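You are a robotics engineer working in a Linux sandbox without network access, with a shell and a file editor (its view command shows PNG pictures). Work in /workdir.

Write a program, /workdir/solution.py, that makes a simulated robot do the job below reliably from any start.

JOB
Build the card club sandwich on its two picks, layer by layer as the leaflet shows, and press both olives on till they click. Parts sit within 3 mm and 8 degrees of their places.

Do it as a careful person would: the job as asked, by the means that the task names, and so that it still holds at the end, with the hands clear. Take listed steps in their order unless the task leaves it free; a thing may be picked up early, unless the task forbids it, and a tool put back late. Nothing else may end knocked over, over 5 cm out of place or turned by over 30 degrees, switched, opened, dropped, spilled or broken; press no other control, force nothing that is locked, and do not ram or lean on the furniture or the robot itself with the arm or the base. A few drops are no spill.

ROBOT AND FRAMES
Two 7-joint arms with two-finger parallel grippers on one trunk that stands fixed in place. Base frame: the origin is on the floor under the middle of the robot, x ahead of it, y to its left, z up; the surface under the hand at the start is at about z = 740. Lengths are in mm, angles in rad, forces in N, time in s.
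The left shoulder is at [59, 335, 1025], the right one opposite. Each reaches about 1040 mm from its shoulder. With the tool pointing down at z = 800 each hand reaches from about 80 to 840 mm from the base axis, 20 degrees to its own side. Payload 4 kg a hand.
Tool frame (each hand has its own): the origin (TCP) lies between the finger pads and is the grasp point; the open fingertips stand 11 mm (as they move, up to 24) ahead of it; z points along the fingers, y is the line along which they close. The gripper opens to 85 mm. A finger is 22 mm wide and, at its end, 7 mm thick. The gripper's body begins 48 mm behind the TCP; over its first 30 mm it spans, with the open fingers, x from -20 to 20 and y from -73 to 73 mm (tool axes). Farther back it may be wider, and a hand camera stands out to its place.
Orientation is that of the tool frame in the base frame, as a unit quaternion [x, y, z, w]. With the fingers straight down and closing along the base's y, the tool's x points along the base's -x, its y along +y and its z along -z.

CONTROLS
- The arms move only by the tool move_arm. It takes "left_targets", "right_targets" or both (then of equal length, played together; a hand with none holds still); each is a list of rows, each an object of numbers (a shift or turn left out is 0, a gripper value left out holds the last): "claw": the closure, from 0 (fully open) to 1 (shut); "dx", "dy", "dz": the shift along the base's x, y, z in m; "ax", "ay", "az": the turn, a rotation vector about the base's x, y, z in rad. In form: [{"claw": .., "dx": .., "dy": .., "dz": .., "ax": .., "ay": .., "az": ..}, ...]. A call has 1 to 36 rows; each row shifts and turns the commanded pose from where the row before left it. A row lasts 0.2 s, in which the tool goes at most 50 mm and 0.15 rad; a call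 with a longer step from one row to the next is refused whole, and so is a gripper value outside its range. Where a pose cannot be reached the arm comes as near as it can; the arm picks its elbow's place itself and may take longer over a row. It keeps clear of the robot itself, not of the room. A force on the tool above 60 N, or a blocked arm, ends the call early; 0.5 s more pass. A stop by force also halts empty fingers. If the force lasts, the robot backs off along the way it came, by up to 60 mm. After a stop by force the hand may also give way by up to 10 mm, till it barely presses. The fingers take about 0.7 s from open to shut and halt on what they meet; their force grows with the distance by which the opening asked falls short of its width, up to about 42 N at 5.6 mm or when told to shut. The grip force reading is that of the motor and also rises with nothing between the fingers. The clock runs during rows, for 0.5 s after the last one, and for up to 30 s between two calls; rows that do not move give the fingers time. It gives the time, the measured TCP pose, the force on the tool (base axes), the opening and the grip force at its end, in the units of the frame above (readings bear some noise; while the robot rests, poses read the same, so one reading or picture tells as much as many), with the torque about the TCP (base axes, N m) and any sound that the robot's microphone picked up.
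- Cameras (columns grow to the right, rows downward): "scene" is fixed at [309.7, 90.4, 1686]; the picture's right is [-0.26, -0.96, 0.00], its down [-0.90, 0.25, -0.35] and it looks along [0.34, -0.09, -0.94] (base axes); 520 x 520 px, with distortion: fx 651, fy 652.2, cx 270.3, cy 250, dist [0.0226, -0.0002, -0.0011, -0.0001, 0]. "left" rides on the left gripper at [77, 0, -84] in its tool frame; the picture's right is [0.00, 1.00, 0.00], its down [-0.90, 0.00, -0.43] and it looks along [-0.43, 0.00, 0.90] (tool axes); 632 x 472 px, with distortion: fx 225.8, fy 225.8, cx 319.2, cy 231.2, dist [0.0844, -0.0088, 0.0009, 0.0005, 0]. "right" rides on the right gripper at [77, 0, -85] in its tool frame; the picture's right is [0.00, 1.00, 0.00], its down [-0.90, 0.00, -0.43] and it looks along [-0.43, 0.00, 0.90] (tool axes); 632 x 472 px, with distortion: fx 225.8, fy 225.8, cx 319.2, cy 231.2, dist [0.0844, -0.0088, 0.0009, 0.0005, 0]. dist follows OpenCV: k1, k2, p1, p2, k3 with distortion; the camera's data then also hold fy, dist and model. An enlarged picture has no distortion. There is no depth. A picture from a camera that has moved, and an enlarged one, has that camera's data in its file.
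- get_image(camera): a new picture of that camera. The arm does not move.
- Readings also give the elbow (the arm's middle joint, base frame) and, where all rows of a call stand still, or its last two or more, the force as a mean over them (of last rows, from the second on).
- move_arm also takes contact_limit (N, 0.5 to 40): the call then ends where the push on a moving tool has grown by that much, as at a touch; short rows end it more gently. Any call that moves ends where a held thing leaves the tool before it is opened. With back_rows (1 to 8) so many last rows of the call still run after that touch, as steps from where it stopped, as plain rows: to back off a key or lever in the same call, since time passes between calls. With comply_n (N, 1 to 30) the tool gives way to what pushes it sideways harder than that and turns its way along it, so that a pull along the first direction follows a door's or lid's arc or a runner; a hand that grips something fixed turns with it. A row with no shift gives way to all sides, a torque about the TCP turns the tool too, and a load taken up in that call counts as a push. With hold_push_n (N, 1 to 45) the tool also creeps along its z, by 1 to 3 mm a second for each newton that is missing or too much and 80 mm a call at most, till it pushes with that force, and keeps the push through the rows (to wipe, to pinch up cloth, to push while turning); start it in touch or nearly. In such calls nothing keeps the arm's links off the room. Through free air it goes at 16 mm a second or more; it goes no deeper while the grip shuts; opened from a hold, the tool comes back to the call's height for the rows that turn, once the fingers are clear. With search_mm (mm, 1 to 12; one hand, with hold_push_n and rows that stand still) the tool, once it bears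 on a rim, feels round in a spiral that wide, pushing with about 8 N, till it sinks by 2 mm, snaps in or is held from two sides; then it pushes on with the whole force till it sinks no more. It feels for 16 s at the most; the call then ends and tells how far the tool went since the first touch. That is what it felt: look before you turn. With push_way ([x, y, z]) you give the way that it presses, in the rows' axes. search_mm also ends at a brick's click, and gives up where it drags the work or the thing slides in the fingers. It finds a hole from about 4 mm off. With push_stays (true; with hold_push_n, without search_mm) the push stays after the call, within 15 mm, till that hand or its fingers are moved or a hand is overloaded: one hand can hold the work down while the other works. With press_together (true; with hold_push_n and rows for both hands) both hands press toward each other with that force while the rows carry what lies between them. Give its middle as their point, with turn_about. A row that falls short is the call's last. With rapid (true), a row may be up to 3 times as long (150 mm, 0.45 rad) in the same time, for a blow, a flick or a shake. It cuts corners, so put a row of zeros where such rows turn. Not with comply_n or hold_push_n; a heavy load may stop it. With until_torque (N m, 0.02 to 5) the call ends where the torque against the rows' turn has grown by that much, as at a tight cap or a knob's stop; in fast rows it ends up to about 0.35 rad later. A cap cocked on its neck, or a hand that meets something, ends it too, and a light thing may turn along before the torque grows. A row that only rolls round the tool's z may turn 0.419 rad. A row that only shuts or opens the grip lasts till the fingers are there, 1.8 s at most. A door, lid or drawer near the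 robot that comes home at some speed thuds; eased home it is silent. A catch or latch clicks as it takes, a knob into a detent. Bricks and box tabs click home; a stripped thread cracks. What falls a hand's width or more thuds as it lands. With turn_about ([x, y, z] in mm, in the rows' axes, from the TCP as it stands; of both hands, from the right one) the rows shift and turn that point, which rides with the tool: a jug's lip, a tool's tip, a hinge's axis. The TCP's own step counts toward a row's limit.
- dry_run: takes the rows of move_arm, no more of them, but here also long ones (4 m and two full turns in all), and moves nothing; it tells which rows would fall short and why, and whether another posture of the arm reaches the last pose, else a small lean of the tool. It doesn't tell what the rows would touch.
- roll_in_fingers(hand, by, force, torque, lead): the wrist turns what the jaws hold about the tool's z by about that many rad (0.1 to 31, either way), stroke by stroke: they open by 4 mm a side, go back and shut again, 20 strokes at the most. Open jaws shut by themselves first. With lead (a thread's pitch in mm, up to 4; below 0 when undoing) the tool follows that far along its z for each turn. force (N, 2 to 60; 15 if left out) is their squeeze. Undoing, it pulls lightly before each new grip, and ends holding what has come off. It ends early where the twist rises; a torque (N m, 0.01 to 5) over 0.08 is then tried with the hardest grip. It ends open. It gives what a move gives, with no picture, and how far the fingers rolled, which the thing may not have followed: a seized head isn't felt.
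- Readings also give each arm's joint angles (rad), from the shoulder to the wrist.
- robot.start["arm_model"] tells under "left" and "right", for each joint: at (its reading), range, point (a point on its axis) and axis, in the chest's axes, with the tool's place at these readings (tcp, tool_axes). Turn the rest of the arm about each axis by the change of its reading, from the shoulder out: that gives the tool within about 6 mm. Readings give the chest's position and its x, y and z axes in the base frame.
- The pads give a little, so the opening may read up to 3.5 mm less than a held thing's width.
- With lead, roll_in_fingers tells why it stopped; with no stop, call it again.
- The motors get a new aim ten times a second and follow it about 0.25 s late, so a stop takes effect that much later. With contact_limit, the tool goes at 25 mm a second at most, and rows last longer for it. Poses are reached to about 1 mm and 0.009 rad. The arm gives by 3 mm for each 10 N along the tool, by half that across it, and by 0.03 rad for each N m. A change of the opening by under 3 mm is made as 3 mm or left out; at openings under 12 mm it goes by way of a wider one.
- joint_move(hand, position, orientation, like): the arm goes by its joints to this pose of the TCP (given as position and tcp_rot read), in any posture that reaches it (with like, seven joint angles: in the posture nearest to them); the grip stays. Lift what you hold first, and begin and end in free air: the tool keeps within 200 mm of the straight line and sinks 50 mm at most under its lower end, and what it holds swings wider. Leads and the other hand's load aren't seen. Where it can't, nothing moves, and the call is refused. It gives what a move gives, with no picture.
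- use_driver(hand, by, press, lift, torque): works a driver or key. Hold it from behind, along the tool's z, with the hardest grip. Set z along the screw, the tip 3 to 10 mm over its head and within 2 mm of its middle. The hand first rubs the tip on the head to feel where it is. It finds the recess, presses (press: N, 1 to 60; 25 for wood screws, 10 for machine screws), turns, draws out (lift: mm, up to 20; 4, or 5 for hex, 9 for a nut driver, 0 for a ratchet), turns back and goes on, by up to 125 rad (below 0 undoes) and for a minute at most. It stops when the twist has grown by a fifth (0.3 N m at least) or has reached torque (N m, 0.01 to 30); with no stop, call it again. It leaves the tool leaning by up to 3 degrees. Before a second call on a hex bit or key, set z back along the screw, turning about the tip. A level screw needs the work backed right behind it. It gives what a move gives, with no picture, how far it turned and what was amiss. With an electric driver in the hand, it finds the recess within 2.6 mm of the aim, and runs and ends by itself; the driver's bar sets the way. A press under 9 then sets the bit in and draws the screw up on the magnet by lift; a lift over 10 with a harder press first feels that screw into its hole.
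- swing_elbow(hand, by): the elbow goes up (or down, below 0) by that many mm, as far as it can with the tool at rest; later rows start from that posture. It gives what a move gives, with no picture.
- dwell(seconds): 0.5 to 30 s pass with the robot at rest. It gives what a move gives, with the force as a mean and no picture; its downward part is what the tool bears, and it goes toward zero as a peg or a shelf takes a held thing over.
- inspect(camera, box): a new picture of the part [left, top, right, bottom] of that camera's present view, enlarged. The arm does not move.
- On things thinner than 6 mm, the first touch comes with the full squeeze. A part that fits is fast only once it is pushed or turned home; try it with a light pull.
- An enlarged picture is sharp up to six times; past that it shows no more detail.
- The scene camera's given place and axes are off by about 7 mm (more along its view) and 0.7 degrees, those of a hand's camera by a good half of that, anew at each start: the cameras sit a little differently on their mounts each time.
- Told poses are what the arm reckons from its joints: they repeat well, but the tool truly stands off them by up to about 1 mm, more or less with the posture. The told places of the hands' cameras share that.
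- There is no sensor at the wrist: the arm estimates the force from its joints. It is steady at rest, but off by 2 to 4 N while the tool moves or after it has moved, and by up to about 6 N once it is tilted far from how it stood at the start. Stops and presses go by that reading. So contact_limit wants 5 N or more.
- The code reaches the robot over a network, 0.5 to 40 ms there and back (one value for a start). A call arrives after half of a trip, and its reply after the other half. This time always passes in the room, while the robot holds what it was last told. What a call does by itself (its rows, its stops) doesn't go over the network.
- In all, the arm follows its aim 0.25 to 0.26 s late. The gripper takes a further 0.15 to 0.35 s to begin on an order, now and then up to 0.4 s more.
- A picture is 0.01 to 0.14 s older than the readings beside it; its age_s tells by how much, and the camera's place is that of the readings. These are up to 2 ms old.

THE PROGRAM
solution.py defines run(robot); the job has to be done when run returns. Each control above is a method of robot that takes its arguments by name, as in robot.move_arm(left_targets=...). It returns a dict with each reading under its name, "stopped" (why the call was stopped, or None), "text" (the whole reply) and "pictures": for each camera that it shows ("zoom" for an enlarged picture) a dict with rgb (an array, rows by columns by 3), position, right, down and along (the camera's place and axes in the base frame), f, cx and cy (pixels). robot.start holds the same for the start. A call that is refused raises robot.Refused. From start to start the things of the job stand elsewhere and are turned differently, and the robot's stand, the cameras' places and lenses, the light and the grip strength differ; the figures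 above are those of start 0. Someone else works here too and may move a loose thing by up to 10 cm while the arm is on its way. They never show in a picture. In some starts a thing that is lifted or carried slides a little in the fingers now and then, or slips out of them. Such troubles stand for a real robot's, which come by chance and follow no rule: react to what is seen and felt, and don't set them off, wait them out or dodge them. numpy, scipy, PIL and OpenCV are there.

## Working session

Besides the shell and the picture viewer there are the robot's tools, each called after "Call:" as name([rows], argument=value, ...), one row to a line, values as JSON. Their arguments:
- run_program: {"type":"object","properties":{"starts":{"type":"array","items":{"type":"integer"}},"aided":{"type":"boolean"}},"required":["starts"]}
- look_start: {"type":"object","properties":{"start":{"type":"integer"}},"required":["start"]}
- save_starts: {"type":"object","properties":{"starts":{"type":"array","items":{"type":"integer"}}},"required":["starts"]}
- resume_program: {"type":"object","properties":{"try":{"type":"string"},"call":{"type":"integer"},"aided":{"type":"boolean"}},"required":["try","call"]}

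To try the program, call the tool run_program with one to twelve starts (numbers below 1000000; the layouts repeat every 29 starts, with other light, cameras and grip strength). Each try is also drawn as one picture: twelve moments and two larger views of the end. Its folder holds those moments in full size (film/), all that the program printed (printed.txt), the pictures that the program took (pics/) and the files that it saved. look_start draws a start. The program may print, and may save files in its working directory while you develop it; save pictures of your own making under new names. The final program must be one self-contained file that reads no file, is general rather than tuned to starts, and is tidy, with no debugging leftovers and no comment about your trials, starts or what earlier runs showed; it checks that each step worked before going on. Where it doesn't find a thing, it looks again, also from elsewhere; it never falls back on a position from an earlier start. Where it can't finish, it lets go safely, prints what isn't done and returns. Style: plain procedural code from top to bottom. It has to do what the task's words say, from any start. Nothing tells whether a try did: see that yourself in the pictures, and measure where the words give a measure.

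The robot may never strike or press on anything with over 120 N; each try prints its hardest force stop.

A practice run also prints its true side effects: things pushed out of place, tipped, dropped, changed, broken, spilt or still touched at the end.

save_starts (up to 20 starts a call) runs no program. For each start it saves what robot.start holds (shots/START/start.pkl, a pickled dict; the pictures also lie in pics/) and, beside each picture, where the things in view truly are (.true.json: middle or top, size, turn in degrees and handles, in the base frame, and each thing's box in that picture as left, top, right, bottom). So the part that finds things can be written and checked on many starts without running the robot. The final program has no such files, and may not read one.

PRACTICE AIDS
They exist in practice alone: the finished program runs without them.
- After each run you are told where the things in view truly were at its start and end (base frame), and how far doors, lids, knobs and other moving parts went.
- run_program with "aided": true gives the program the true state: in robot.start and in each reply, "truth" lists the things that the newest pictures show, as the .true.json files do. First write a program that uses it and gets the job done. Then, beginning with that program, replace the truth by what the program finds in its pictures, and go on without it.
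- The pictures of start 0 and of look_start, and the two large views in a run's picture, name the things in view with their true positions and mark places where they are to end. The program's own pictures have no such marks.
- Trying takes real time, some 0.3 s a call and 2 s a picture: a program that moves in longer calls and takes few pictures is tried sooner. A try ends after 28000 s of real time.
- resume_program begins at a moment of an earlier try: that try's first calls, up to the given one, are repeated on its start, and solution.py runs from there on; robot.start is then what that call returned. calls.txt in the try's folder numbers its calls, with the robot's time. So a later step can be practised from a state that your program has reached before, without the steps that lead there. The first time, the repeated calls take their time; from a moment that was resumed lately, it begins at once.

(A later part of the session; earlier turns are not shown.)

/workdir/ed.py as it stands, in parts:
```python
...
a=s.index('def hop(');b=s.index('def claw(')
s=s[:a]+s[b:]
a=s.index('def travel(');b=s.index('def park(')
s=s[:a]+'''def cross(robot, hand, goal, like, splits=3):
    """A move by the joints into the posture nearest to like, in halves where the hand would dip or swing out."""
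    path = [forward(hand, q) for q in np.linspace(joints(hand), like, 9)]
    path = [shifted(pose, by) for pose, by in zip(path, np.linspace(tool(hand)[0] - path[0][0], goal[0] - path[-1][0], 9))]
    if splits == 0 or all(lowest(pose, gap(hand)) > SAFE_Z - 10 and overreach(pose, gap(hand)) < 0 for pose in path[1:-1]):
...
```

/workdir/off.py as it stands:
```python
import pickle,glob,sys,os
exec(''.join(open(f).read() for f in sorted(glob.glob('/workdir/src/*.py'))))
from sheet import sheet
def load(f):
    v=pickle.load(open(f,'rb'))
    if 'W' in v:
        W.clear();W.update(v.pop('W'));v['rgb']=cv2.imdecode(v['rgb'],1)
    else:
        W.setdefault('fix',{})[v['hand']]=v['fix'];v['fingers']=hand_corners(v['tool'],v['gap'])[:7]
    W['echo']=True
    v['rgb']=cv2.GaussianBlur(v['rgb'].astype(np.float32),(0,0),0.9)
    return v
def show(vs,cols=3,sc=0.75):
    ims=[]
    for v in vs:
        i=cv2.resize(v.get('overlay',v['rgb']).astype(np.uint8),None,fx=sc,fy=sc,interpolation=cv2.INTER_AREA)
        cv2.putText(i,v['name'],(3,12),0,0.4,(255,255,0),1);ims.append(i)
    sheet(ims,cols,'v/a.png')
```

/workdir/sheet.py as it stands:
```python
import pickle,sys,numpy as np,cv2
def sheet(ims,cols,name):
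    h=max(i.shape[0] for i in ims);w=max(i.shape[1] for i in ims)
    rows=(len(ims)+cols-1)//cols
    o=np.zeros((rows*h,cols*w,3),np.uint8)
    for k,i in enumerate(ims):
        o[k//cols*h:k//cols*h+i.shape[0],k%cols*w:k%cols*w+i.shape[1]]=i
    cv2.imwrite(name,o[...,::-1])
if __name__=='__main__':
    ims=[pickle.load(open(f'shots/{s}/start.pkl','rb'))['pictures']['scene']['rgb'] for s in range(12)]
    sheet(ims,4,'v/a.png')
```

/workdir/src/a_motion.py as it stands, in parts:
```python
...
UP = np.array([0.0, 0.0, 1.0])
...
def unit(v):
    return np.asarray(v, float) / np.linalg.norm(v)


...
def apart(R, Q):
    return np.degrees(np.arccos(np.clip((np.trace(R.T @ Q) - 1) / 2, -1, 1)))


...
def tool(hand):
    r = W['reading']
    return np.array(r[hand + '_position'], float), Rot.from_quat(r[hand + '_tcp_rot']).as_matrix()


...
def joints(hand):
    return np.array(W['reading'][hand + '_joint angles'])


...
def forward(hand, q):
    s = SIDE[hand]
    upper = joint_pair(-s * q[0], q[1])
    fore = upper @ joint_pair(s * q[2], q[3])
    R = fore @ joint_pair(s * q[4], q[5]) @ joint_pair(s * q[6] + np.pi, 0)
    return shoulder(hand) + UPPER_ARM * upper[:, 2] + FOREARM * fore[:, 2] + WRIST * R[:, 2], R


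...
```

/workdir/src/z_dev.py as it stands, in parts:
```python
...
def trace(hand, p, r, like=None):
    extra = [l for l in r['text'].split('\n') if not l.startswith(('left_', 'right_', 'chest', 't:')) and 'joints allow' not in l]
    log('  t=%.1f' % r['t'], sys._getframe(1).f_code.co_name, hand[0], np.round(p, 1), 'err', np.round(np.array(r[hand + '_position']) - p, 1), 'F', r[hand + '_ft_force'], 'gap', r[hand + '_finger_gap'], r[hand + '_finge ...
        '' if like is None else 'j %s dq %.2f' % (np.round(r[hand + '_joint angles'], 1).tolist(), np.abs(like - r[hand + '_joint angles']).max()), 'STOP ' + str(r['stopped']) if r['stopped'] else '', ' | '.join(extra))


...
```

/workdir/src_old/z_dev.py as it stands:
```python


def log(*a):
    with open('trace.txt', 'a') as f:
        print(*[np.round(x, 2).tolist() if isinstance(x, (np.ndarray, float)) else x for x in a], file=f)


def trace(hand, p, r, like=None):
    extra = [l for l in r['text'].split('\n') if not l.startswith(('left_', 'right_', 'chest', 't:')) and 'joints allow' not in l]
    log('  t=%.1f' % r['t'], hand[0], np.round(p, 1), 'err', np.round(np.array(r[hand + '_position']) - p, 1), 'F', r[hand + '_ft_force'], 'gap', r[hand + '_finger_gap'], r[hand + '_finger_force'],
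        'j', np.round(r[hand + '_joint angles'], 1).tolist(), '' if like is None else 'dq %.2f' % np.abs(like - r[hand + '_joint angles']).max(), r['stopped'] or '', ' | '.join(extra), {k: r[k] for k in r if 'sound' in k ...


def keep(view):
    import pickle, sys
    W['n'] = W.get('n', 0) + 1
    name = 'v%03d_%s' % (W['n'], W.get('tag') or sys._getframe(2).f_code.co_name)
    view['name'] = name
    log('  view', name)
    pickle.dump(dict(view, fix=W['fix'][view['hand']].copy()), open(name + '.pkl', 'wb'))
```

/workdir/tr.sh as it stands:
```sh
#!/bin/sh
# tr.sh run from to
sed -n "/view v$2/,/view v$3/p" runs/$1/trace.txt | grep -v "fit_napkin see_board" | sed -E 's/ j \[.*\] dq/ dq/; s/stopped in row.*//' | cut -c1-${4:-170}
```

```bash
cd /workdir && cat > t6.py <<'EOF'
exec(open('off.py').read())
ang=lambda a,b:np.degrees(np.arccos(np.clip(a@b,-1,1)))
def an(q0,q1,lab,hand='right'):
    F=[forward(hand,q) for q in np.linspace(q0,q1,21)]
    u=[f[1][2] for f in F];inc=np.array([ang(x,-UP) for x in u])
    print(lab,'up0-1 %.0f'%ang(u[0],u[-1]),'max up0 %.0f'%max(ang(x,u[0]) for x in u),'minmax %.0f'%max(min(ang(x,u[0]),ang(x,u[-1])) for x in u),'detour %.0f'%max(ang(x,u[0])+ang(x,u[-1])-ang(u[0],u[-1]) for x in u),'inc %.0f %.0f %.0f %.0f'%(inc[0],inc[-1],inc.min(),inc.max()),'turn %.0f'%apart(F[0][1],F[-1][1]))
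H=[np.array(x) for x in ([-0.065,0.845,-0.606,1.637,-1.353,-0.548,1.422],[-0.031,0.588,-0.531,1.628,-1.365,-0.496,1.417],[-0.438,0.841,-0.536,1.627,-1.346,-0.492,1.4])]
E=np.eye(7)
for k,q in enumerate(H):
    for d in (0.8,1.0,1.2): an(q,q+d*E[5],'%d j6 %.1f %s'%(k,d,'OK ' if d==0.8 and k!=1 else 'REF'))
q=H[0]
an(q,[0.3216,0.875,0,1.18,-0.637,0.794,-0.529],'orig REF')
an(q,q+1.2*E[4],'j5 OK');an(q,q+1.2*E[6],'j7 OK');an(q,q-0.6*E[5],'j6- OK')
v=load('runs/015_start0/v078_measure_grip.pkl');an(joints('right'),[0.34,0.64,0,1.64,-0.58,0.5,-2.25],'start0 REF')
an([-0.02,0.84,-0.56,1.51,-1.46,-0.28,1.26],[0.09,0.92,-0.37,1.43,-0.96,0.05,0.47],'small REF')
import re
n=0
for d in sorted(glob.glob('runs/01[456]*')):
    prev={}
    for l in open(d+'/trace.txt'):
        m=re.match(r'  t=\S+ (hop|cross) ([lr]).* gap (\S+) (\S+) j (\[.*?\])',l)
        if m:
            q=np.array(eval(m.group(5)));h=dict(l='left',r='right')[m.group(2)]
            if h in prev and float(m.group(4))>10 and 10<float(m.group(3)):
                if ang(forward(h,q)[1][2],forward(h,prev[h])[1][2])>35: an(prev[h],q,'ok',h)
            prev[h]=q
        elif l.startswith('  t='): prev={}
EOF
python3 t6.py
```

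```text
0 j6 0.8 OK  up0-1 32 max up0 32 minmax 16 detour 0 inc 45 56 44 56 turn 46
0 j6 1.0 REF up0-1 40 max up0 40 minmax 20 detour 1 inc 45 62 44 62 turn 57
0 j6 1.2 REF up0-1 48 max up0 48 minmax 24 detour 1 inc 45 69 44 69 turn 69
1 j6 0.8 REF up0-1 24 max up0 24 minmax 12 detour 0 inc 59 62 58 62 turn 46
1 j6 1.0 REF up0-1 30 max up0 30 minmax 15 detour 1 inc 59 66 58 66 turn 57
1 j6 1.2 REF up0-1 35 max up0 35 minmax 18 detour 1 inc 59 71 58 71 turn 69
2 j6 0.8 OK  up0-1 32 max up0 32 minmax 16 detour 0 inc 45 55 44 55 turn 46
2 j6 1.0 REF up0-1 40 max up0 40 minmax 20 detour 1 inc 45 61 44 61 turn 57
2 j6 1.2 REF up0-1 48 max up0 48 minmax 24 detour 1 inc 45 69 44 69 turn 69
orig REF up0-1 60 max up0 60 minmax 36 detour 16 inc 45 34 34 51 turn 63
j5 OK up0-1 50 max up0 50 minmax 26 detour 1 inc 45 74 45 74 turn 69
j7 OK up0-1 47 max up0 47 minmax 24 detour 1 inc 45 45 45 45 turn 69
j6- OK up0-1 24 max up0 24 minmax 12 detour 0 inc 45 58 45 58 turn 34
start0 REF up0-1 44 max up0 44 minmax 31 detour 20 inc 15 29 15 29 turn 153
small REF up0-1 18 max up0 18 minmax 10 detour 1 inc 49 49 49 51 turn 18
ok up0-1 64 max up0 64 minmax 33 detour 2 inc 61 49 49 61 turn 89
ok up0-1 56 max up0 56 minmax 29 detour 3 inc 49 31 31 49 turn 85
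ok up0-1 50 max up0 50 minmax 27 detour 3 inc 31 29 27 31 turn 80
ok up0-1 79 max up0 79 minmax 56 detour 39 inc 29 53 29 53 turn 174
ok up0-1 116 max up0 116 minmax 67 detour 18 inc 53 68 53 68 turn 173
ok up0-1 35 max up0 35 minmax 17 detour 0 inc 80 94 80 94 turn 56
ok up0-1 41 max up0 41 minmax 20 detour 0 inc 28 68 28 68 turn 41
ok up0-1 41 max up0 41 minmax 20 detour 0 inc 28 68 28 68 turn 41
ok up0-1 41 max up0 41 minmax 20 detour 0 inc 28 68 28 68 turn 41
ok up0-1 41 max up0 41 minmax 20 detour 0 inc 28 68 28 68 turn 41
ok up0-1 44 max up0 44 minmax 22 detour 2 inc 39 12 12 39 turn 69
ok up0-1 36 max up0 36 minmax 18 detour 0 inc 27 63 27 63 turn 37
ok up0-1 36 max up0 36 minmax 18 detour 0 inc 63 27 27 63 turn 37
ok up0-1 45 max up0 45 minmax 22 detour 1 inc 28 73 28 73 turn 45
ok up0-1 44 max up0 44 minmax 22 detour 0 inc 28 72 28 72 turn 44
ok up0-1 48 max up0 48 minmax 24 detour 1 inc 27 74 27 74 turn 48
ok up0-1 63 max up0 63 minmax 31 detour 1 inc 28 91 28 91 turn 63
ok up0-1 36 max up0 36 minmax 18 detour 0 inc 27 63 27 63 turn 36
ok up0-1 50 max up0 50 minmax 25 detour 1 inc 27 76 27 76 turn 50
ok up0-1 42 max up0 42 minmax 21 detour 0 inc 29 71 29 71 turn 42
ok up0-1 44 max up0 44 minmax 22 detour 1 inc 31 75 31 75 turn 45
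ok up0-1 66 max up0 66 minmax 33 detour 1 inc 27 91 27 91 turn 67
ok up0-1 57 max up0 57 minmax 29 detour 1 inc 28 86 28 86 turn 57
ok up0-1 37 max up0 37 minmax 18 detour 0 inc 10 34 10 34 turn 49
ok up0-1 39 max up0 39 minmax 20 detour 0 inc 34 73 34 73 turn 39
```

```bash
cd /workdir && cat > t6.py <<'EOF'
exec(open('off.py').read())
ang=lambda a,b:np.degrees(np.arccos(np.clip(a@b,-1,1)))
H=[np.array(x) for x in ([-0.065,0.845,-0.606,1.637,-1.353,-0.548,1.422],[-0.031,0.588,-0.531,1.628,-1.365,-0.496,1.417],[-0.438,0.841,-0.536,1.627,-1.346,-0.492,1.4])]
ax=unit([-0.82,0.57,0])@forward('right',H[0])[1]
def an(q0,q1,lab,hand='right'):
    inc=np.array([ang(forward(hand,q)[1]@ax,UP) for q in np.linspace(q0,q1,21)])
    print(lab,'inc %.0f %.0f min %.0f max %.0f'%(inc[0],inc[-1],inc.min(),inc.max()))
E=np.eye(7)
for k,q in enumerate(H):
    for d in (0.8,1.0,1.2): an(q,q+d*E[5],'%d j6 %.1f %s'%(k,d,'OK ' if d==0.8 and k!=1 else 'REF'))
q=H[0]
an(q,[0.3216,0.875,0,1.18,-0.637,0.794,-0.529],'orig REF')
an(q,q+1.2*E[4],'j5 OK');an(q,q+1.2*E[6],'j7 OK');an(q,q-0.6*E[6],'j7- OK');an(q,q-0.6*E[5],'j6- OK')
an([-0.02,0.84,-0.56,1.51,-1.46,-0.28,1.26],[0.09,0.92,-0.37,1.43,-0.96,0.05,0.47],'small REF')
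v=load('runs/015_start0/v078_measure_grip.pkl');ax=unit([-0.87,-0.49,0])@tool('right')[1];an(joints('right'),[0.34,0.64,0,1.64,-0.58,0.5,-2.25],'start0 REF')
EOF
python3 t6.py
```

```text
0 j6 0.8 OK  inc 90 74 min 74 max 90
0 j6 1.0 REF inc 90 73 min 73 max 90
0 j6 1.2 REF inc 90 73 min 73 max 90
1 j6 0.8 REF inc 102 87 min 87 max 102
1 j6 1.0 REF inc 102 86 min 86 max 102
1 j6 1.2 REF inc 102 86 min 86 max 102
2 j6 0.8 OK  inc 90 73 min 73 max 90
2 j6 1.0 REF inc 90 72 min 72 max 90
2 j6 1.2 REF inc 90 72 min 72 max 90
orig REF inc 90 30 min 30 max 90
j5 OK inc 90 130 min 90 max 130
j7 OK inc 90 98 min 90 max 101
j7- OK inc 90 72 min 72 max 90
j6- OK inc 90 111 min 90 max 111
small REF inc 78 62 min 62 max 78
start0 REF inc 90 47 min 47 max 91
```

```bash
cd /workdir && ./tr.sh 016_start11 046 050 | grep -v "t=.*cross" | cut -c1-160; echo; sed -n "/view v062/,/view v067/p" runs/016_start9/trace.txt | grep -v "fit_napkin see_b" | cut -c1-170;  ./tr.sh 016_start9 072 075 | grep -v "t=.*cross" | cut -c1-160
```

```text
  view v046_thread
    fit fit_napkin fit_board [692.0, -10.4, 763.5] yaw -89.6 z [-0.0, 0.0, 1.0] moved [-0.0, 0.0, 0.01] hit 124 / 124
  t=233.4 move l [690.6, -10.3, 858.3] err [-0.3, 0.4, 0.0] F [-2.5, -2.0, -2.4] gap 57.6 26.7   
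  view v047_measure_grip
    fit see_layer measure_grip [691.8, -10.0, 846.0] yaw 91.1 z [-0.01, 0.01, 1.0] moved [1.04, 0.05, 0.08] hit 111 / 116
    layer pale toast 0.99 0.99 0.92
  held pale toast [-0.4, 0.0, 12.3] yaw -90.1 z [0.14, 0.0, -0.99] change [0.05, -0.03, -0.07] 0.21
    fit fit_napkin fit_board [692.0, -10.1, 763.8] yaw -89.7 z [0.0, -0.0, 1.0] moved [0.03, 0.31, 0.31] hit 87 / 87
  t=234.8 move l [690.6, -10.0, 851.0] err [0.1, -0.4, 0.2] F [-0.3, -0.4, 0.4] gap 57.6 26.7   
  t=236.6 move l [690.6, -10.0, 842.0] err [0.2, -0.1, -0.4] F [-1.2, 0.4, -0.9] gap 57.6 27.0   
  view v048_slide_on
    fit see_threaded slide_on [692.1, -9.9, 829.5] yaw 90.0 z [0.01, -0.0, 1.0] moved [-0.02, 0.26, 0.14] hit 105 / 108
    threaded pale toast 0.96 [-0.02, 0.26, 0.14] 0.18
  t=238.2 move l [690.6, -10.0, 809.6] err [-0.2, 0.3, 17.5] F [-0.1, -1.4, -1.4] gap 57.6 27.1  STOP 
  t=239.3 claw l [690.6, -9.6, 828.2] err [0.0, 0.0, 0.0] F [-1.6, -0.8, 0.1] gap 67.0 0.1   
  t=240.7 move l [690.6, -9.6, 878.5] err [0.1, 0.0, -0.5] F [1.2, -4.1, 0.1] gap 67.0 0.2   
  view v049_add_part
    fit see_threaded add_part [692.1, -10.0, 793.2] yaw 89.6 z [-0.0, -0.0, 1.0] moved [0.1, 0.01, -0.03] hit 104 / 112
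    threaded pale toast 0.93 [0.1, 0.01, -0.03] 0.69
== ham 0
  grasp ham 18.64 right [645.9, -260.3, 767.9] yaw 9.9 z [0.14, 0.01, -0.99] 60.0
  t=241.9 claw r [429.9, -469.8, 1000.3] err [0.0, 0.0, 0.0] F [-0.2, 1.1, -0.4] gap 73.4 0.1   
  t=251.2 move r [641.4, -260.8, 799.6] err [-0.9, -0.9, -0.7] F [1.1, -0.3, 1.1] gap 73.4 0.0   
  view v050_take

  view v062_take
    fit see_layer see_loose [600.9, 259.9, 757.6] yaw -84.6 z [-0.0, -0.0, 1.0] moved [1.52, 0.54, 2.34] hit 144 / 144
    layer seeded toast 1.0 1.0 1.0
  grasp seeded toast 7.21 left [600.8, 259.9, 769.6] yaw 5.4 z [0.0, 0.0, -1.0] 58.0
  t=310.9 move l [600.8, 259.9, 787.6] err [0.5, -0.2, 0.3] F [-1.2, 0.5, -1.2] gap 70.7 0.1   
  t=312.4 move l [600.8, 259.9, 769.6] err [-0.5, 0.2, -0.2] F [0.3, 0.1, 0.0] gap 70.7 0.1   
  t=314.3 claw l [600.2, 260.1, 769.4] err [0.0, 0.0, 0.0] F [0.6, -0.1, 0.2] gap 57.5 15.5   
  t=315.5 move l [600.2, 260.1, 879.2] err [0.4, -0.1, -39.7] F [-0.4, -1.5, -0.5] gap 51.3 0.1  STOP stopped in row 4 (left hand): the held thing left the tool; the comm
LOST seeded toast
  t=316.8 move l [600.6, 260.0, 880.5] err [0.2, 0.1, 0.4] F [-0.4, -0.9, -2.4] gap 51.3 0.0   
== seeded toast 1
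  t=321.0 cross l [490.6, 260.0, 1010.0] err [-0.3, 0.1, 0.5] F [-1.2, -1.5, -0.2] gap 51.3 0.0 j [-0.9, 0.3, -1.4, 2.0, 0.7, 0.8, -0.9] dq 0.10  
  view v063_survey
    fit fit_tray survey [648.0, 10.9, 745.5] yaw 0.4 z [0.0, 0.0, 1.0] moved [2.28, 0.65, 0.53] hit 90 / 90
    fit fit_napkin fit_board [676.9, 5.9, 763.9] yaw 77.1 z [0.0, 0.0, 1.0] moved [-0.01, 0.01, 0.01] hit 80 / 80
  view v064_survey
    fit see_layer see_loose [600.6, 260.7, 756.7] yaw -85.9 z [-0.01, 0.01, 1.0] moved [-1.03, -0.32, 3.75] hit 144 / 144
    layer seeded toast 1.0 1.0 1.0
found seeded toast [600.6, 260.7, 756.7] yaw -85.9 z [-0.01, 0.01, 1.0]
  grasp seeded toast 16.8 left [600.5, 260.8, 768.8] yaw 4.1 z [0.01, -0.01, -1.0] 58.0
  t=322.9 claw l [490.4, 260.0, 1010.3] err [0.0, 0.0, 0.0] F [-1.2, -1.4, -0.2] gap 71.1 0.1   
  t=327.1 cross l [600.3, 260.9, 876.1] err [0.7, 0.1, 0.1] F [-0.7, -0.6, -0.8] gap 71.1 0.2 j [0.1, 0.7, 0.0, 1.4, -0.0, 1.0, -0.2] dq 0.01  
  t=330.8 move l [600.3, 260.9, 800.8] err [-0.4, 0.2, 0.6] F [0.2, -1.0, -0.1] gap 71.1 0.0   
  view v065_take
    fit see_layer see_loose [600.2, 260.5, 757.7] yaw -85.9 z [-0.0, -0.0, 1.0] moved [0.61, -0.14, 0.92] hit 144 / 144
    layer seeded toast 1.0 1.0 1.0
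  grasp seeded toast 7.47 left [600.1, 260.5, 769.7] yaw 4.1 z [0.0, 0.0, -1.0] 58.0
  t=332.2 move l [600.1, 260.5, 787.7] err [-0.5, -0.4, -0.8] F [0.4, -0.1, -0.2] gap 71.1 0.0   
  t=333.7 move l [600.1, 260.5, 769.7] err [-0.0, 0.0, 0.6] F [-0.6, -0.3, -0.6] gap 71.1 0.0   
  t=335.5 claw l [600.1, 260.4, 770.5] err [0.0, 0.0, 0.0] F [-0.6, -0.3, -0.6] gap 57.5 16.1   
  t=337.4 move l [600.1, 260.4, 879.4] err [0.1, 0.2, 0.2] F [-0.2, -0.2, -3.3] gap 57.5 15.8   
  view v066_measure_grip
    fit see_layer measure_grip [600.4, 260.5, 866.7] yaw -85.8 z [-0.0, 0.01, 1.0] moved [0.1, -0.2, -0.11] hit 114 / 114
    layer seeded toast 1.0 1.0 1.0
  held seeded toast [0.1, 0.2, 12.9] yaw 89.9 z [0.0, -0.01, -1.0] change [0.09, 0.21, 0.11] 0.39
  seat seeded toast 6.87 [0.0, 0.0, 48.5] yaw 180.0 z [0.0, 0.0, 1.0]
  t=340.1 cross l [654.6, 9.3, 879.6] err [-0.0, 0.2, 0.2] F [0.3, -0.8, 0.5] gap 57.5 16.0 j [0.5, 1.1, -0.0, 0.7, 0.0, 1.4, -0.3] dq 0.03  
  view v067_thread
  view v072_measure_grip
    fit fit_olive see_held_olive [804.3, -77.0, 867.1] yaw -14.1 z [0.24, 0.97, -0.03] moved [0.13, -0.07, 1.72] hit 64 / 65
  held first olive [-4.5, 0.1, 17.1] yaw 18.9 z [0.19, -0.97, 0.14] change [0.97, 0.07, -1.43] 2.37
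  seat first olive inf None
set down first olive [579.7, 86.3, 781.2] yaw 120.2 z [-0.25, 0.43, -0.87]
  t=382.4 move r [579.7, 86.3, 793.2] err [0.1, 1.0, -0.6] F [2.2, -0.6, 2.8] gap 25.5 26.7   
  t=383.9 move r [579.7, 86.3, 781.2] err [0.0, 0.2, 1.3] F [0.3, 0.3, 3.6] gap 25.5 26.6   
  t=385.1 claw r [579.7, 86.5, 782.5] err [0.0, 0.0, 0.0] F [0.3, 0.4, 3.7] gap 34.3 0.0   
  t=387.0 move r [579.7, 86.5, 885.3] err [0.0, 0.0, -1.3] F [0.3, 0.5, 2.4] gap 34.3 0.1   
== first olive 1
  grasp first olive 14.88 left [573.8, 89.4, 779.8] yaw -163.1 z [0.25, 0.08, -0.97] 17.83
  t=388.6 claw l [430.0, 469.9, 1000.3] err [0.0, 0.0, 0.0] F [-0.2, 1.7, 0.0] gap 31.3 0.0   
  t=402.9 move l [565.9, 87.0, 810.7] err [0.0, -0.1, -0.1] F [-1.3, -0.7, 1.1] gap 31.3 0.1   
  view v073_take
    fit match_olive see_loose_olive [577.4, 81.7, 762.5] yaw -18.8 z [0.31, 0.95, -0.04] moved [0.21, 0.36, 0.21] hit 8 / 72
    fit fit_olive match_olive [577.3, 81.6, 762.9] yaw -19.1 z [0.32, 0.95, -0.03] moved [-0.09, -0.15, 0.41] hit 12 / 72
    olive -11 0.17
== first olive 2
  t=404.6 move l [565.9, 86.9, 885.3] err [-0.1, -0.5, -0.1] F [-1.1, 0.2, -1.4] gap 31.3 0.0   
  view v074_survey
    fit fit_tray survey [647.0, 10.2, 745.0] yaw 0.4 z [0.0, 0.0, 1.0] moved [-1.05, -0.64, -0.03] hit 73 / 73
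    fit fit_napkin fit_board [675.8, 5.5, 763.5] yaw 77.3 z [0.0, 0.0, 1.0] moved [0.0, -0.0, -0.01] hit 113 / 113
  view v075_survey
```

```bash
cd /workdir && ls && cat build.sh && wc -l src/* && cat src/a_motion.py
```

```text
__pycache__
build.sh
cal0.py
cal1.py
col.py
ed.py
geo.py
geo2.py
lib0.py
m1.py
off.py
pics
pk.py
rep.py
runs
sh.py
sheet.py
shots
solution.py
src
src_old
start0
sub.py
t1.py
t2.py
t3.py
t4.py
t5.py
t6.py
t_gather.py
t_phys.py
t_press.py
tr.sh
v
#!/bin/sh
cd /workdir
if [ "$1" = final ]; then cat src/[a-e]_*.py | grep -v '#DEV' > solution.py; else cat src/[a-e]_*.py src/z_dev.py > solution.py; fi
python3 -m py_compile solution.py && wc -l solution.py
  296 src/a_motion.py
  164 src/b_camera.py
  214 src/c_see.py
  200 src/d_plan.py
  340 src/e_job.py
   45 src/z_dev.py
 1259 total
"""Builds the card club sandwich on its two picks and presses the olives on.

A pose is a pair (point, axes) in mm. What the robot knows of the room is kept in W.
"""
import functools

import cv2
import numpy as np
from scipy.optimize import least_squares
from scipy.spatial.transform import Rotation as Rot

W = {}

# The robot.
UP = np.array([0.0, 0.0, 1.0])
SIDE = {'left': 1.0, 'right': -1.0}
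UPPER_ARM, FOREARM, WRIST, REACH = 420.8, 314.4, 309.5, 722.0
CORNERS = np.array([[x, y, z] for x in (-1, 1) for y in (-1, 1) for z in (-1, 1)], float)

# Heights above the floor, and half sizes.
TABLE = 740.0
FELT, PEDESTAL, RIM, NAPKIN, SAFE_Z = TABLE + 5, TABLE + 13, TABLE + 16, TABLE + 23, TABLE + 120
TRAY_OUT, TRAY_IN, BOARD, CELL = np.array([140.0, 330.0]), np.array([129.0, 319.0]), np.array([75.0, 57.5]), 9.6

# The parts. A tint is (log red/green, log blue/green) against the felt; holds are the angles to grip at.
ANGLES = np.radians(np.arange(0, 360, 3.75))
RING = np.column_stack([np.cos(ANGLES), np.sin(ANGLES), 0 * ANGLES])
COS, SIN = np.abs(RING[:, 0]), np.abs(RING[:, 1])
TOAST = np.minimum(29 / np.maximum(COS, SIN), 48 / (COS + SIN))
LAYERS = {
    'lettuce': dict(thick=5, tint=(-0.25, -1.1), radii=29 + 2 * np.cos(12 * ANGLES), holds=range(15, 360, 30)),
    'tomato': dict(thick=6, tint=(1.45, -0.45), radii=28 + 0 * ANGLES, holds=range(0, 360, 30)),
    'onion': dict(thick=5, tint=(0.45, 0.42), radii=26 + 0 * ANGLES, holds=range(0, 360, 30)),
    'pale toast': dict(thick=9, tint=(0.22, -0.35), radii=TOAST, holds=range(0, 360, 90)),
    'ham': dict(thick=5, tint=(0.5, -0.05), radii=((COS / 30) ** 3.65 + (SIN / 28.6) ** 3.65) ** (-1 / 3.65), holds=range(0, 360, 90)),
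    'cheese': dict(thick=5, tint=(0.3, -1.2), radii=np.minimum(36.1 / (COS + SIN), 33.5), holds=range(45, 360, 90)),
    'seeded toast': dict(thick=9, tint=(0.55, -0.85), radii=TOAST, holds=range(0, 360, 90)),
}
OLIVES = ('first olive', 'second olive')
OLIVE_TINT, CAP_TINT = (-0.05, -1.05), (1.45, -0.35)
BASE_THICK, PICK_APART, PICK_TOP, OLIVE_REST = 9.0, 14.0, 68.0, 68.3

# Round parts as (height, radius).
OLIVE = ((-12, 5.8), (-9, 7.95), (-6, 8.7), (0, 9.0), (3, 8.95), (6, 8.45), (9, 6.8), (10.7, 5.0), (12, 3.7))
CAP = ((11.7, 3.7), (12.4, 3.2), (12.95, 1.85), (13.15, 0.1))
PICK = ((0, 2.5), (PICK_TOP - 6, 2.5), (PICK_TOP, 0.7))


# ---------------------------------------------------------------- geometry

def unit(v):
    return np.asarray(v, float) / np.linalg.norm(v)


def heading(deg):
    return np.array([np.cos(np.radians(deg)), np.sin(np.radians(deg)), 0.0])


def bearing(v):
    return np.degrees(np.arctan2(v[1], v[0]))


def turn(rotvec):
    return cv2.Rodrigues(np.asarray(rotvec, float))[0]


def spin(deg):
    return turn(UP * np.radians(deg))


def swing(a, b):
    """The least turn that takes direction a to direction b."""
    axis = np.cross(a, b) + 1e-9 * np.cross(a, (0.6, 0.8, 0.1))
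    return turn(unit(axis) * np.arccos(np.clip(a @ b, -1, 1)))


def apart(R, Q):
    return np.degrees(np.arccos(np.clip((np.trace(R.T @ Q) - 1) / 2, -1, 1)))


def orient(yaw, tilt=0.0, roll=0.0):
    """Tool axes, fingers down: at yaw 0 the camera looks ahead; a positive tilt lowers the camera."""
    return spin(yaw) @ turn([np.radians(roll), 0, 0]) @ turn([0, np.pi - np.radians(tilt), 0])


def chain(a, b):
    return a[0] + a[1] @ b[0], a[1] @ b[1]


def invert(pose):
    return -pose[0] @ pose[1], pose[1].T


def shifted(pose, by):
    return pose[0] + by, pose[1]


def placed(pose, points):
    return pose[0] + points @ pose[1].T


def revolve(profile, every=3):
    return np.vstack([RING[::every] * r + UP * z for z, r in profile])


def rectangle(half, step):
    """Points along a rectangle's sides and the sides' directions."""
    corners = np.array([[1, -1, 0], [1, 1, 0], [-1, 1, 0], [-1, -1, 0]]) * np.r_[half, 0]
    sides = [np.linspace(a, b, int(np.linalg.norm(b - a) / step), endpoint=False) for a, b in zip(corners, np.roll(corners, -1, 0))]
    return np.vstack(sides), np.vstack([np.tile(unit(s[1] - s[0]), (len(s), 1)) for s in sides])


def body(name):
    """Points on a part's surface, in its own frame."""
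    if name in OLIVES:
        return revolve(OLIVE + CAP, 6)
    rim, half = RING * LAYERS[name]['radii'][:, None], UP * LAYERS[name]['thick'] / 2
    return np.vstack([rim + half, rim - half, rim[::6] / 2 + half])


def height(name):
    return 24.0 if name in OLIVES else LAYERS[name]['thick']


def pick(side):
    """The foot of a pick in the board's frame."""
    return np.array([PICK_APART * side, 0.0, 0.0])


# ---------------------------------------------------------------- the arms

def shoulder(hand):
    return np.array([59.0, 335.0 * SIDE[hand], 1025.0])


def tool(hand):
    r = W['reading']
    return np.array(r[hand + '_position'], float), Rot.from_quat(r[hand + '_tcp_rot']).as_matrix()


def gap(hand):
    return W['reading'][hand + '_finger_gap']


def joints(hand):
    return np.array(W['reading'][hand + '_joint angles'])


def tip_z(opening):
    """How far the fingertips stand ahead of the TCP."""
    return 24.0 - 0.93 * (57.15 - np.sqrt(57.15 ** 2 - (opening / 2 - 5.0) ** 2))


def hand_boxes(opening):
    """Middles and half sizes of boxes round the hand: six for the fingers, then body, wrist and camera."""
    g, t = opening / 2, tip_z(opening)
    finger = [[-11, 11, g, g + 7, t - 38, t], [-11, 11, g, g + 13.5, t - 40, t - 7], [-20, 20, min(g, 0.7 * g + 2.7), g + 33, -50, t - 39]]
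    b = np.array(finger + [[x0, x1, -y1, -y0, z0, z1] for x0, x1, y0, y1, z0, z1 in finger] +
                 [[-22, 22, -75, 75, -75, -47], [-44, 44, -44, 44, -150, -92], [-54, 54, -56, 56, -360, -136],
                  [36, 107, -20, 20, -124, -77], [-63, -25, -22, 22, -130, -77], [0, 86, -52, 52, -168, -127]], float)
    return (b[:, 0::2] + b[:, 1::2]) / 2, (b[:, 1::2] - b[:, 0::2]) / 2


def hand_corners(pose, opening):
    mid, half = hand_boxes(opening)
    return placed(pose, mid[:, None] + half[:, None] * CORNERS)


def lowest(pose, opening):
    return hand_corners(pose, opening)[..., 2].min()


def leaflet_x(z):
    """How near the leaflet, which leans back behind the tray, may be at that height."""
    return W['tray'][0][0] + TRAY_OUT[0] + 22 + 0.7 * (z - TABLE)


def overreach(pose, opening):
    corners = hand_corners(pose, opening)
    return np.max(corners[..., 0] - leaflet_x(corners[..., 2]))


def joint_pair(roll, bend):
    return turn([0, 0, roll]) @ turn([0, bend, 0])


def forward(hand, q):
    s = SIDE[hand]
    upper = joint_pair(-s * q[0], q[1])
    fore = upper @ joint_pair(s * q[2], q[3])
    R = fore @ joint_pair(s * q[4], q[5]) @ joint_pair(s * q[6] + np.pi, 0)
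    return shoulder(hand) + UPPER_ARM * upper[:, 2] + FOREARM * fore[:, 2] + WRIST * R[:, 2], R


def arm_span(hand, pose):
    return pose[0] - WRIST * pose[1][:, 2] - shoulder(hand)


def posture(hand, pose, bent=0.35):
    """Joint angles with the elbow up and well inside their ranges, or None."""
    s, arm = SIDE[hand], arm_span(hand, pose)
    d = np.linalg.norm(arm)
    if not 320 < d < REACH:
        return None
    along = (d * d + UPPER_ARM ** 2 - FOREARM ** 2) / (2 * d)
    high = unit(UP - arm * arm[2] / d ** 2)
    wide = s * np.cross(high, arm / d)
    for swivel in (0.0, 0.45, 0.8, -0.3):
        elbow = arm / d * along + np.sqrt(UPPER_ARM ** 2 - along ** 2) * (np.cos(swivel) * high + np.sin(swivel) * wide)
        q = [-s * np.arctan2(elbow[1], elbow[0]), np.arccos(elbow[2] / UPPER_ARM)]
        upper = joint_pair(-s * q[0], q[1])
        f = upper.T @ (arm - elbow) / FOREARM
        q += [s * np.arctan2(f[1], f[0]), np.arccos(f[2])]
        M = (upper @ joint_pair(s * q[2], q[3])).T @ pose[1] * (-1, -1, 1)
        for b in ((1, -1) if M[0, 2] > 0 else (-1, 1)):
            wrist = [s * np.arctan2(b * M[1, 2], b * M[0, 2]), b * np.arccos(np.clip(M[2, 2], -1, 1)),
                     s * np.arctan2(b * M[2, 1], -b * M[2, 0])]
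            if elbow[0] > 60 and abs(wrist[0]) < 2.3 and bent < abs(wrist[1]) < 1.85 and abs(wrist[2]) < 2.7:
                return np.array(q + wrist)
    return None


def within_reach(hand, pose):
    """The pose, drawn back toward the shoulder if it is too far."""
    arm = arm_span(hand, pose)
    over = np.hypot(arm[0], arm[1]) - np.sqrt((REACH - 1) ** 2 - arm[2] ** 2)
    return shifted(pose, -max(over, 0) * heading(bearing(arm)))


def aloft(hand, pose):
    """The pose, raised till the hand clears everything on the tray."""
    return within_reach(hand, shifted(pose, UP * max(SAFE_Z - lowest(pose, gap(hand)), 0)))


def move(robot, hand, goal, step=20.0, **options):
    """A straight move; False if it was stopped on the way."""
    p, R = tool(hand)
    d, w = goal[0] - p, Rot.from_matrix(goal[1] @ R.T).as_rotvec()
    n = min(int(max(np.linalg.norm(d) / step, np.linalg.norm(w) / 0.1)) + 1, 35)
    row = dict(zip(('dx', 'dy', 'dz', 'ax', 'ay', 'az'), map(float, np.r_[d / 1000, w] / n)))
    W['reading'] = robot.move_arm(**{hand + '_targets': [row] * n + [{'dx': 0.0}]}, **options)
    trace(hand, goal[0], W['reading'])  #DEV
    W['clicked'] |= any(sound in W['reading']['text'] for sound in ('snap', 'click'))
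    return not W['reading']['stopped']


def claw(robot, hand, opening):
    W['reading'] = robot.move_arm(**{hand + '_targets': [{'claw': float(np.clip(1 - opening / 85, 0, 1))}]})
    trace(hand, tool(hand)[0], W['reading'])  #DEV


def rise(robot, hand):
    top = aloft(hand, tool(hand))
    return top[0][2] - tool(hand)[0][2] < 4 or move(robot, hand, top)


def cross(robot, hand, goal, like, splits=3):
    """A move by the joints into the posture nearest to like, in halves where the hand would dip or swing out."""
    path = [forward(hand, q) for q in np.linspace(joints(hand), like, 9)]
    path = [shifted(pose, by) for pose, by in zip(path, np.linspace(tool(hand)[0] - path[0][0], goal[0] - path[-1][0], 9))]
    if splits == 0 or all(lowest(pose, gap(hand)) > SAFE_Z - 10 and overreach(pose, gap(hand)) < 0 for pose in path[1:-1]):
        try:
            W['reading'] = robot.joint_move(hand=hand, position=goal[0].tolist(), like=like.tolist(),
                                            orientation=Rot.from_matrix(goal[1]).as_quat().tolist())
            trace(hand, goal[0], W['reading'], like)  #DEV
            return not W['reading']['stopped']
        except robot.Refused:
            log('REFUSED', hand, goal[0], like, joints(hand), sys.exc_info()[1])  #DEV
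            if splits == 0:
                return move(robot, hand, goal)
    via = aloft(hand, shifted(path[4], UP * 10))
    via = shifted(via, (-max(overreach(via, gap(hand)) + 20, 0), 0, 0))
    return cross(robot, hand, via, (joints(hand) + like) / 2, splits - 1) and cross(robot, hand, goal, like, splits - 1)


def travel(robot, hand, goal):
    """Up, across above everything on the tray, and gently down again; the other hand makes room first."""
    for other in W['busy'] - {hand}:
        park(robot, other)
    W['busy'].add(hand)
    over = aloft(hand, goal)
    like = posture(hand, over)
    like = posture(hand, over, 0.0) if like is None else like
    if like is None:  #DEV
        log('NO POSTURE', hand, over)  #DEV
    if like is None or not rise(robot, hand) or not cross(robot, hand, over, like):
        return False
    return np.linalg.norm(over[0] - goal[0]) < 2 or move(robot, hand, goal, contact_limit=8)


def park(robot, hand):
    busy, W['busy'] = W['busy'] - {hand}, set()
    for _ in range(3):
        if travel(robot, hand, (np.array([430.0, 470.0 * SIDE[hand], 1000.0]), orient(180))):
            break
    W['busy'] = busy
```

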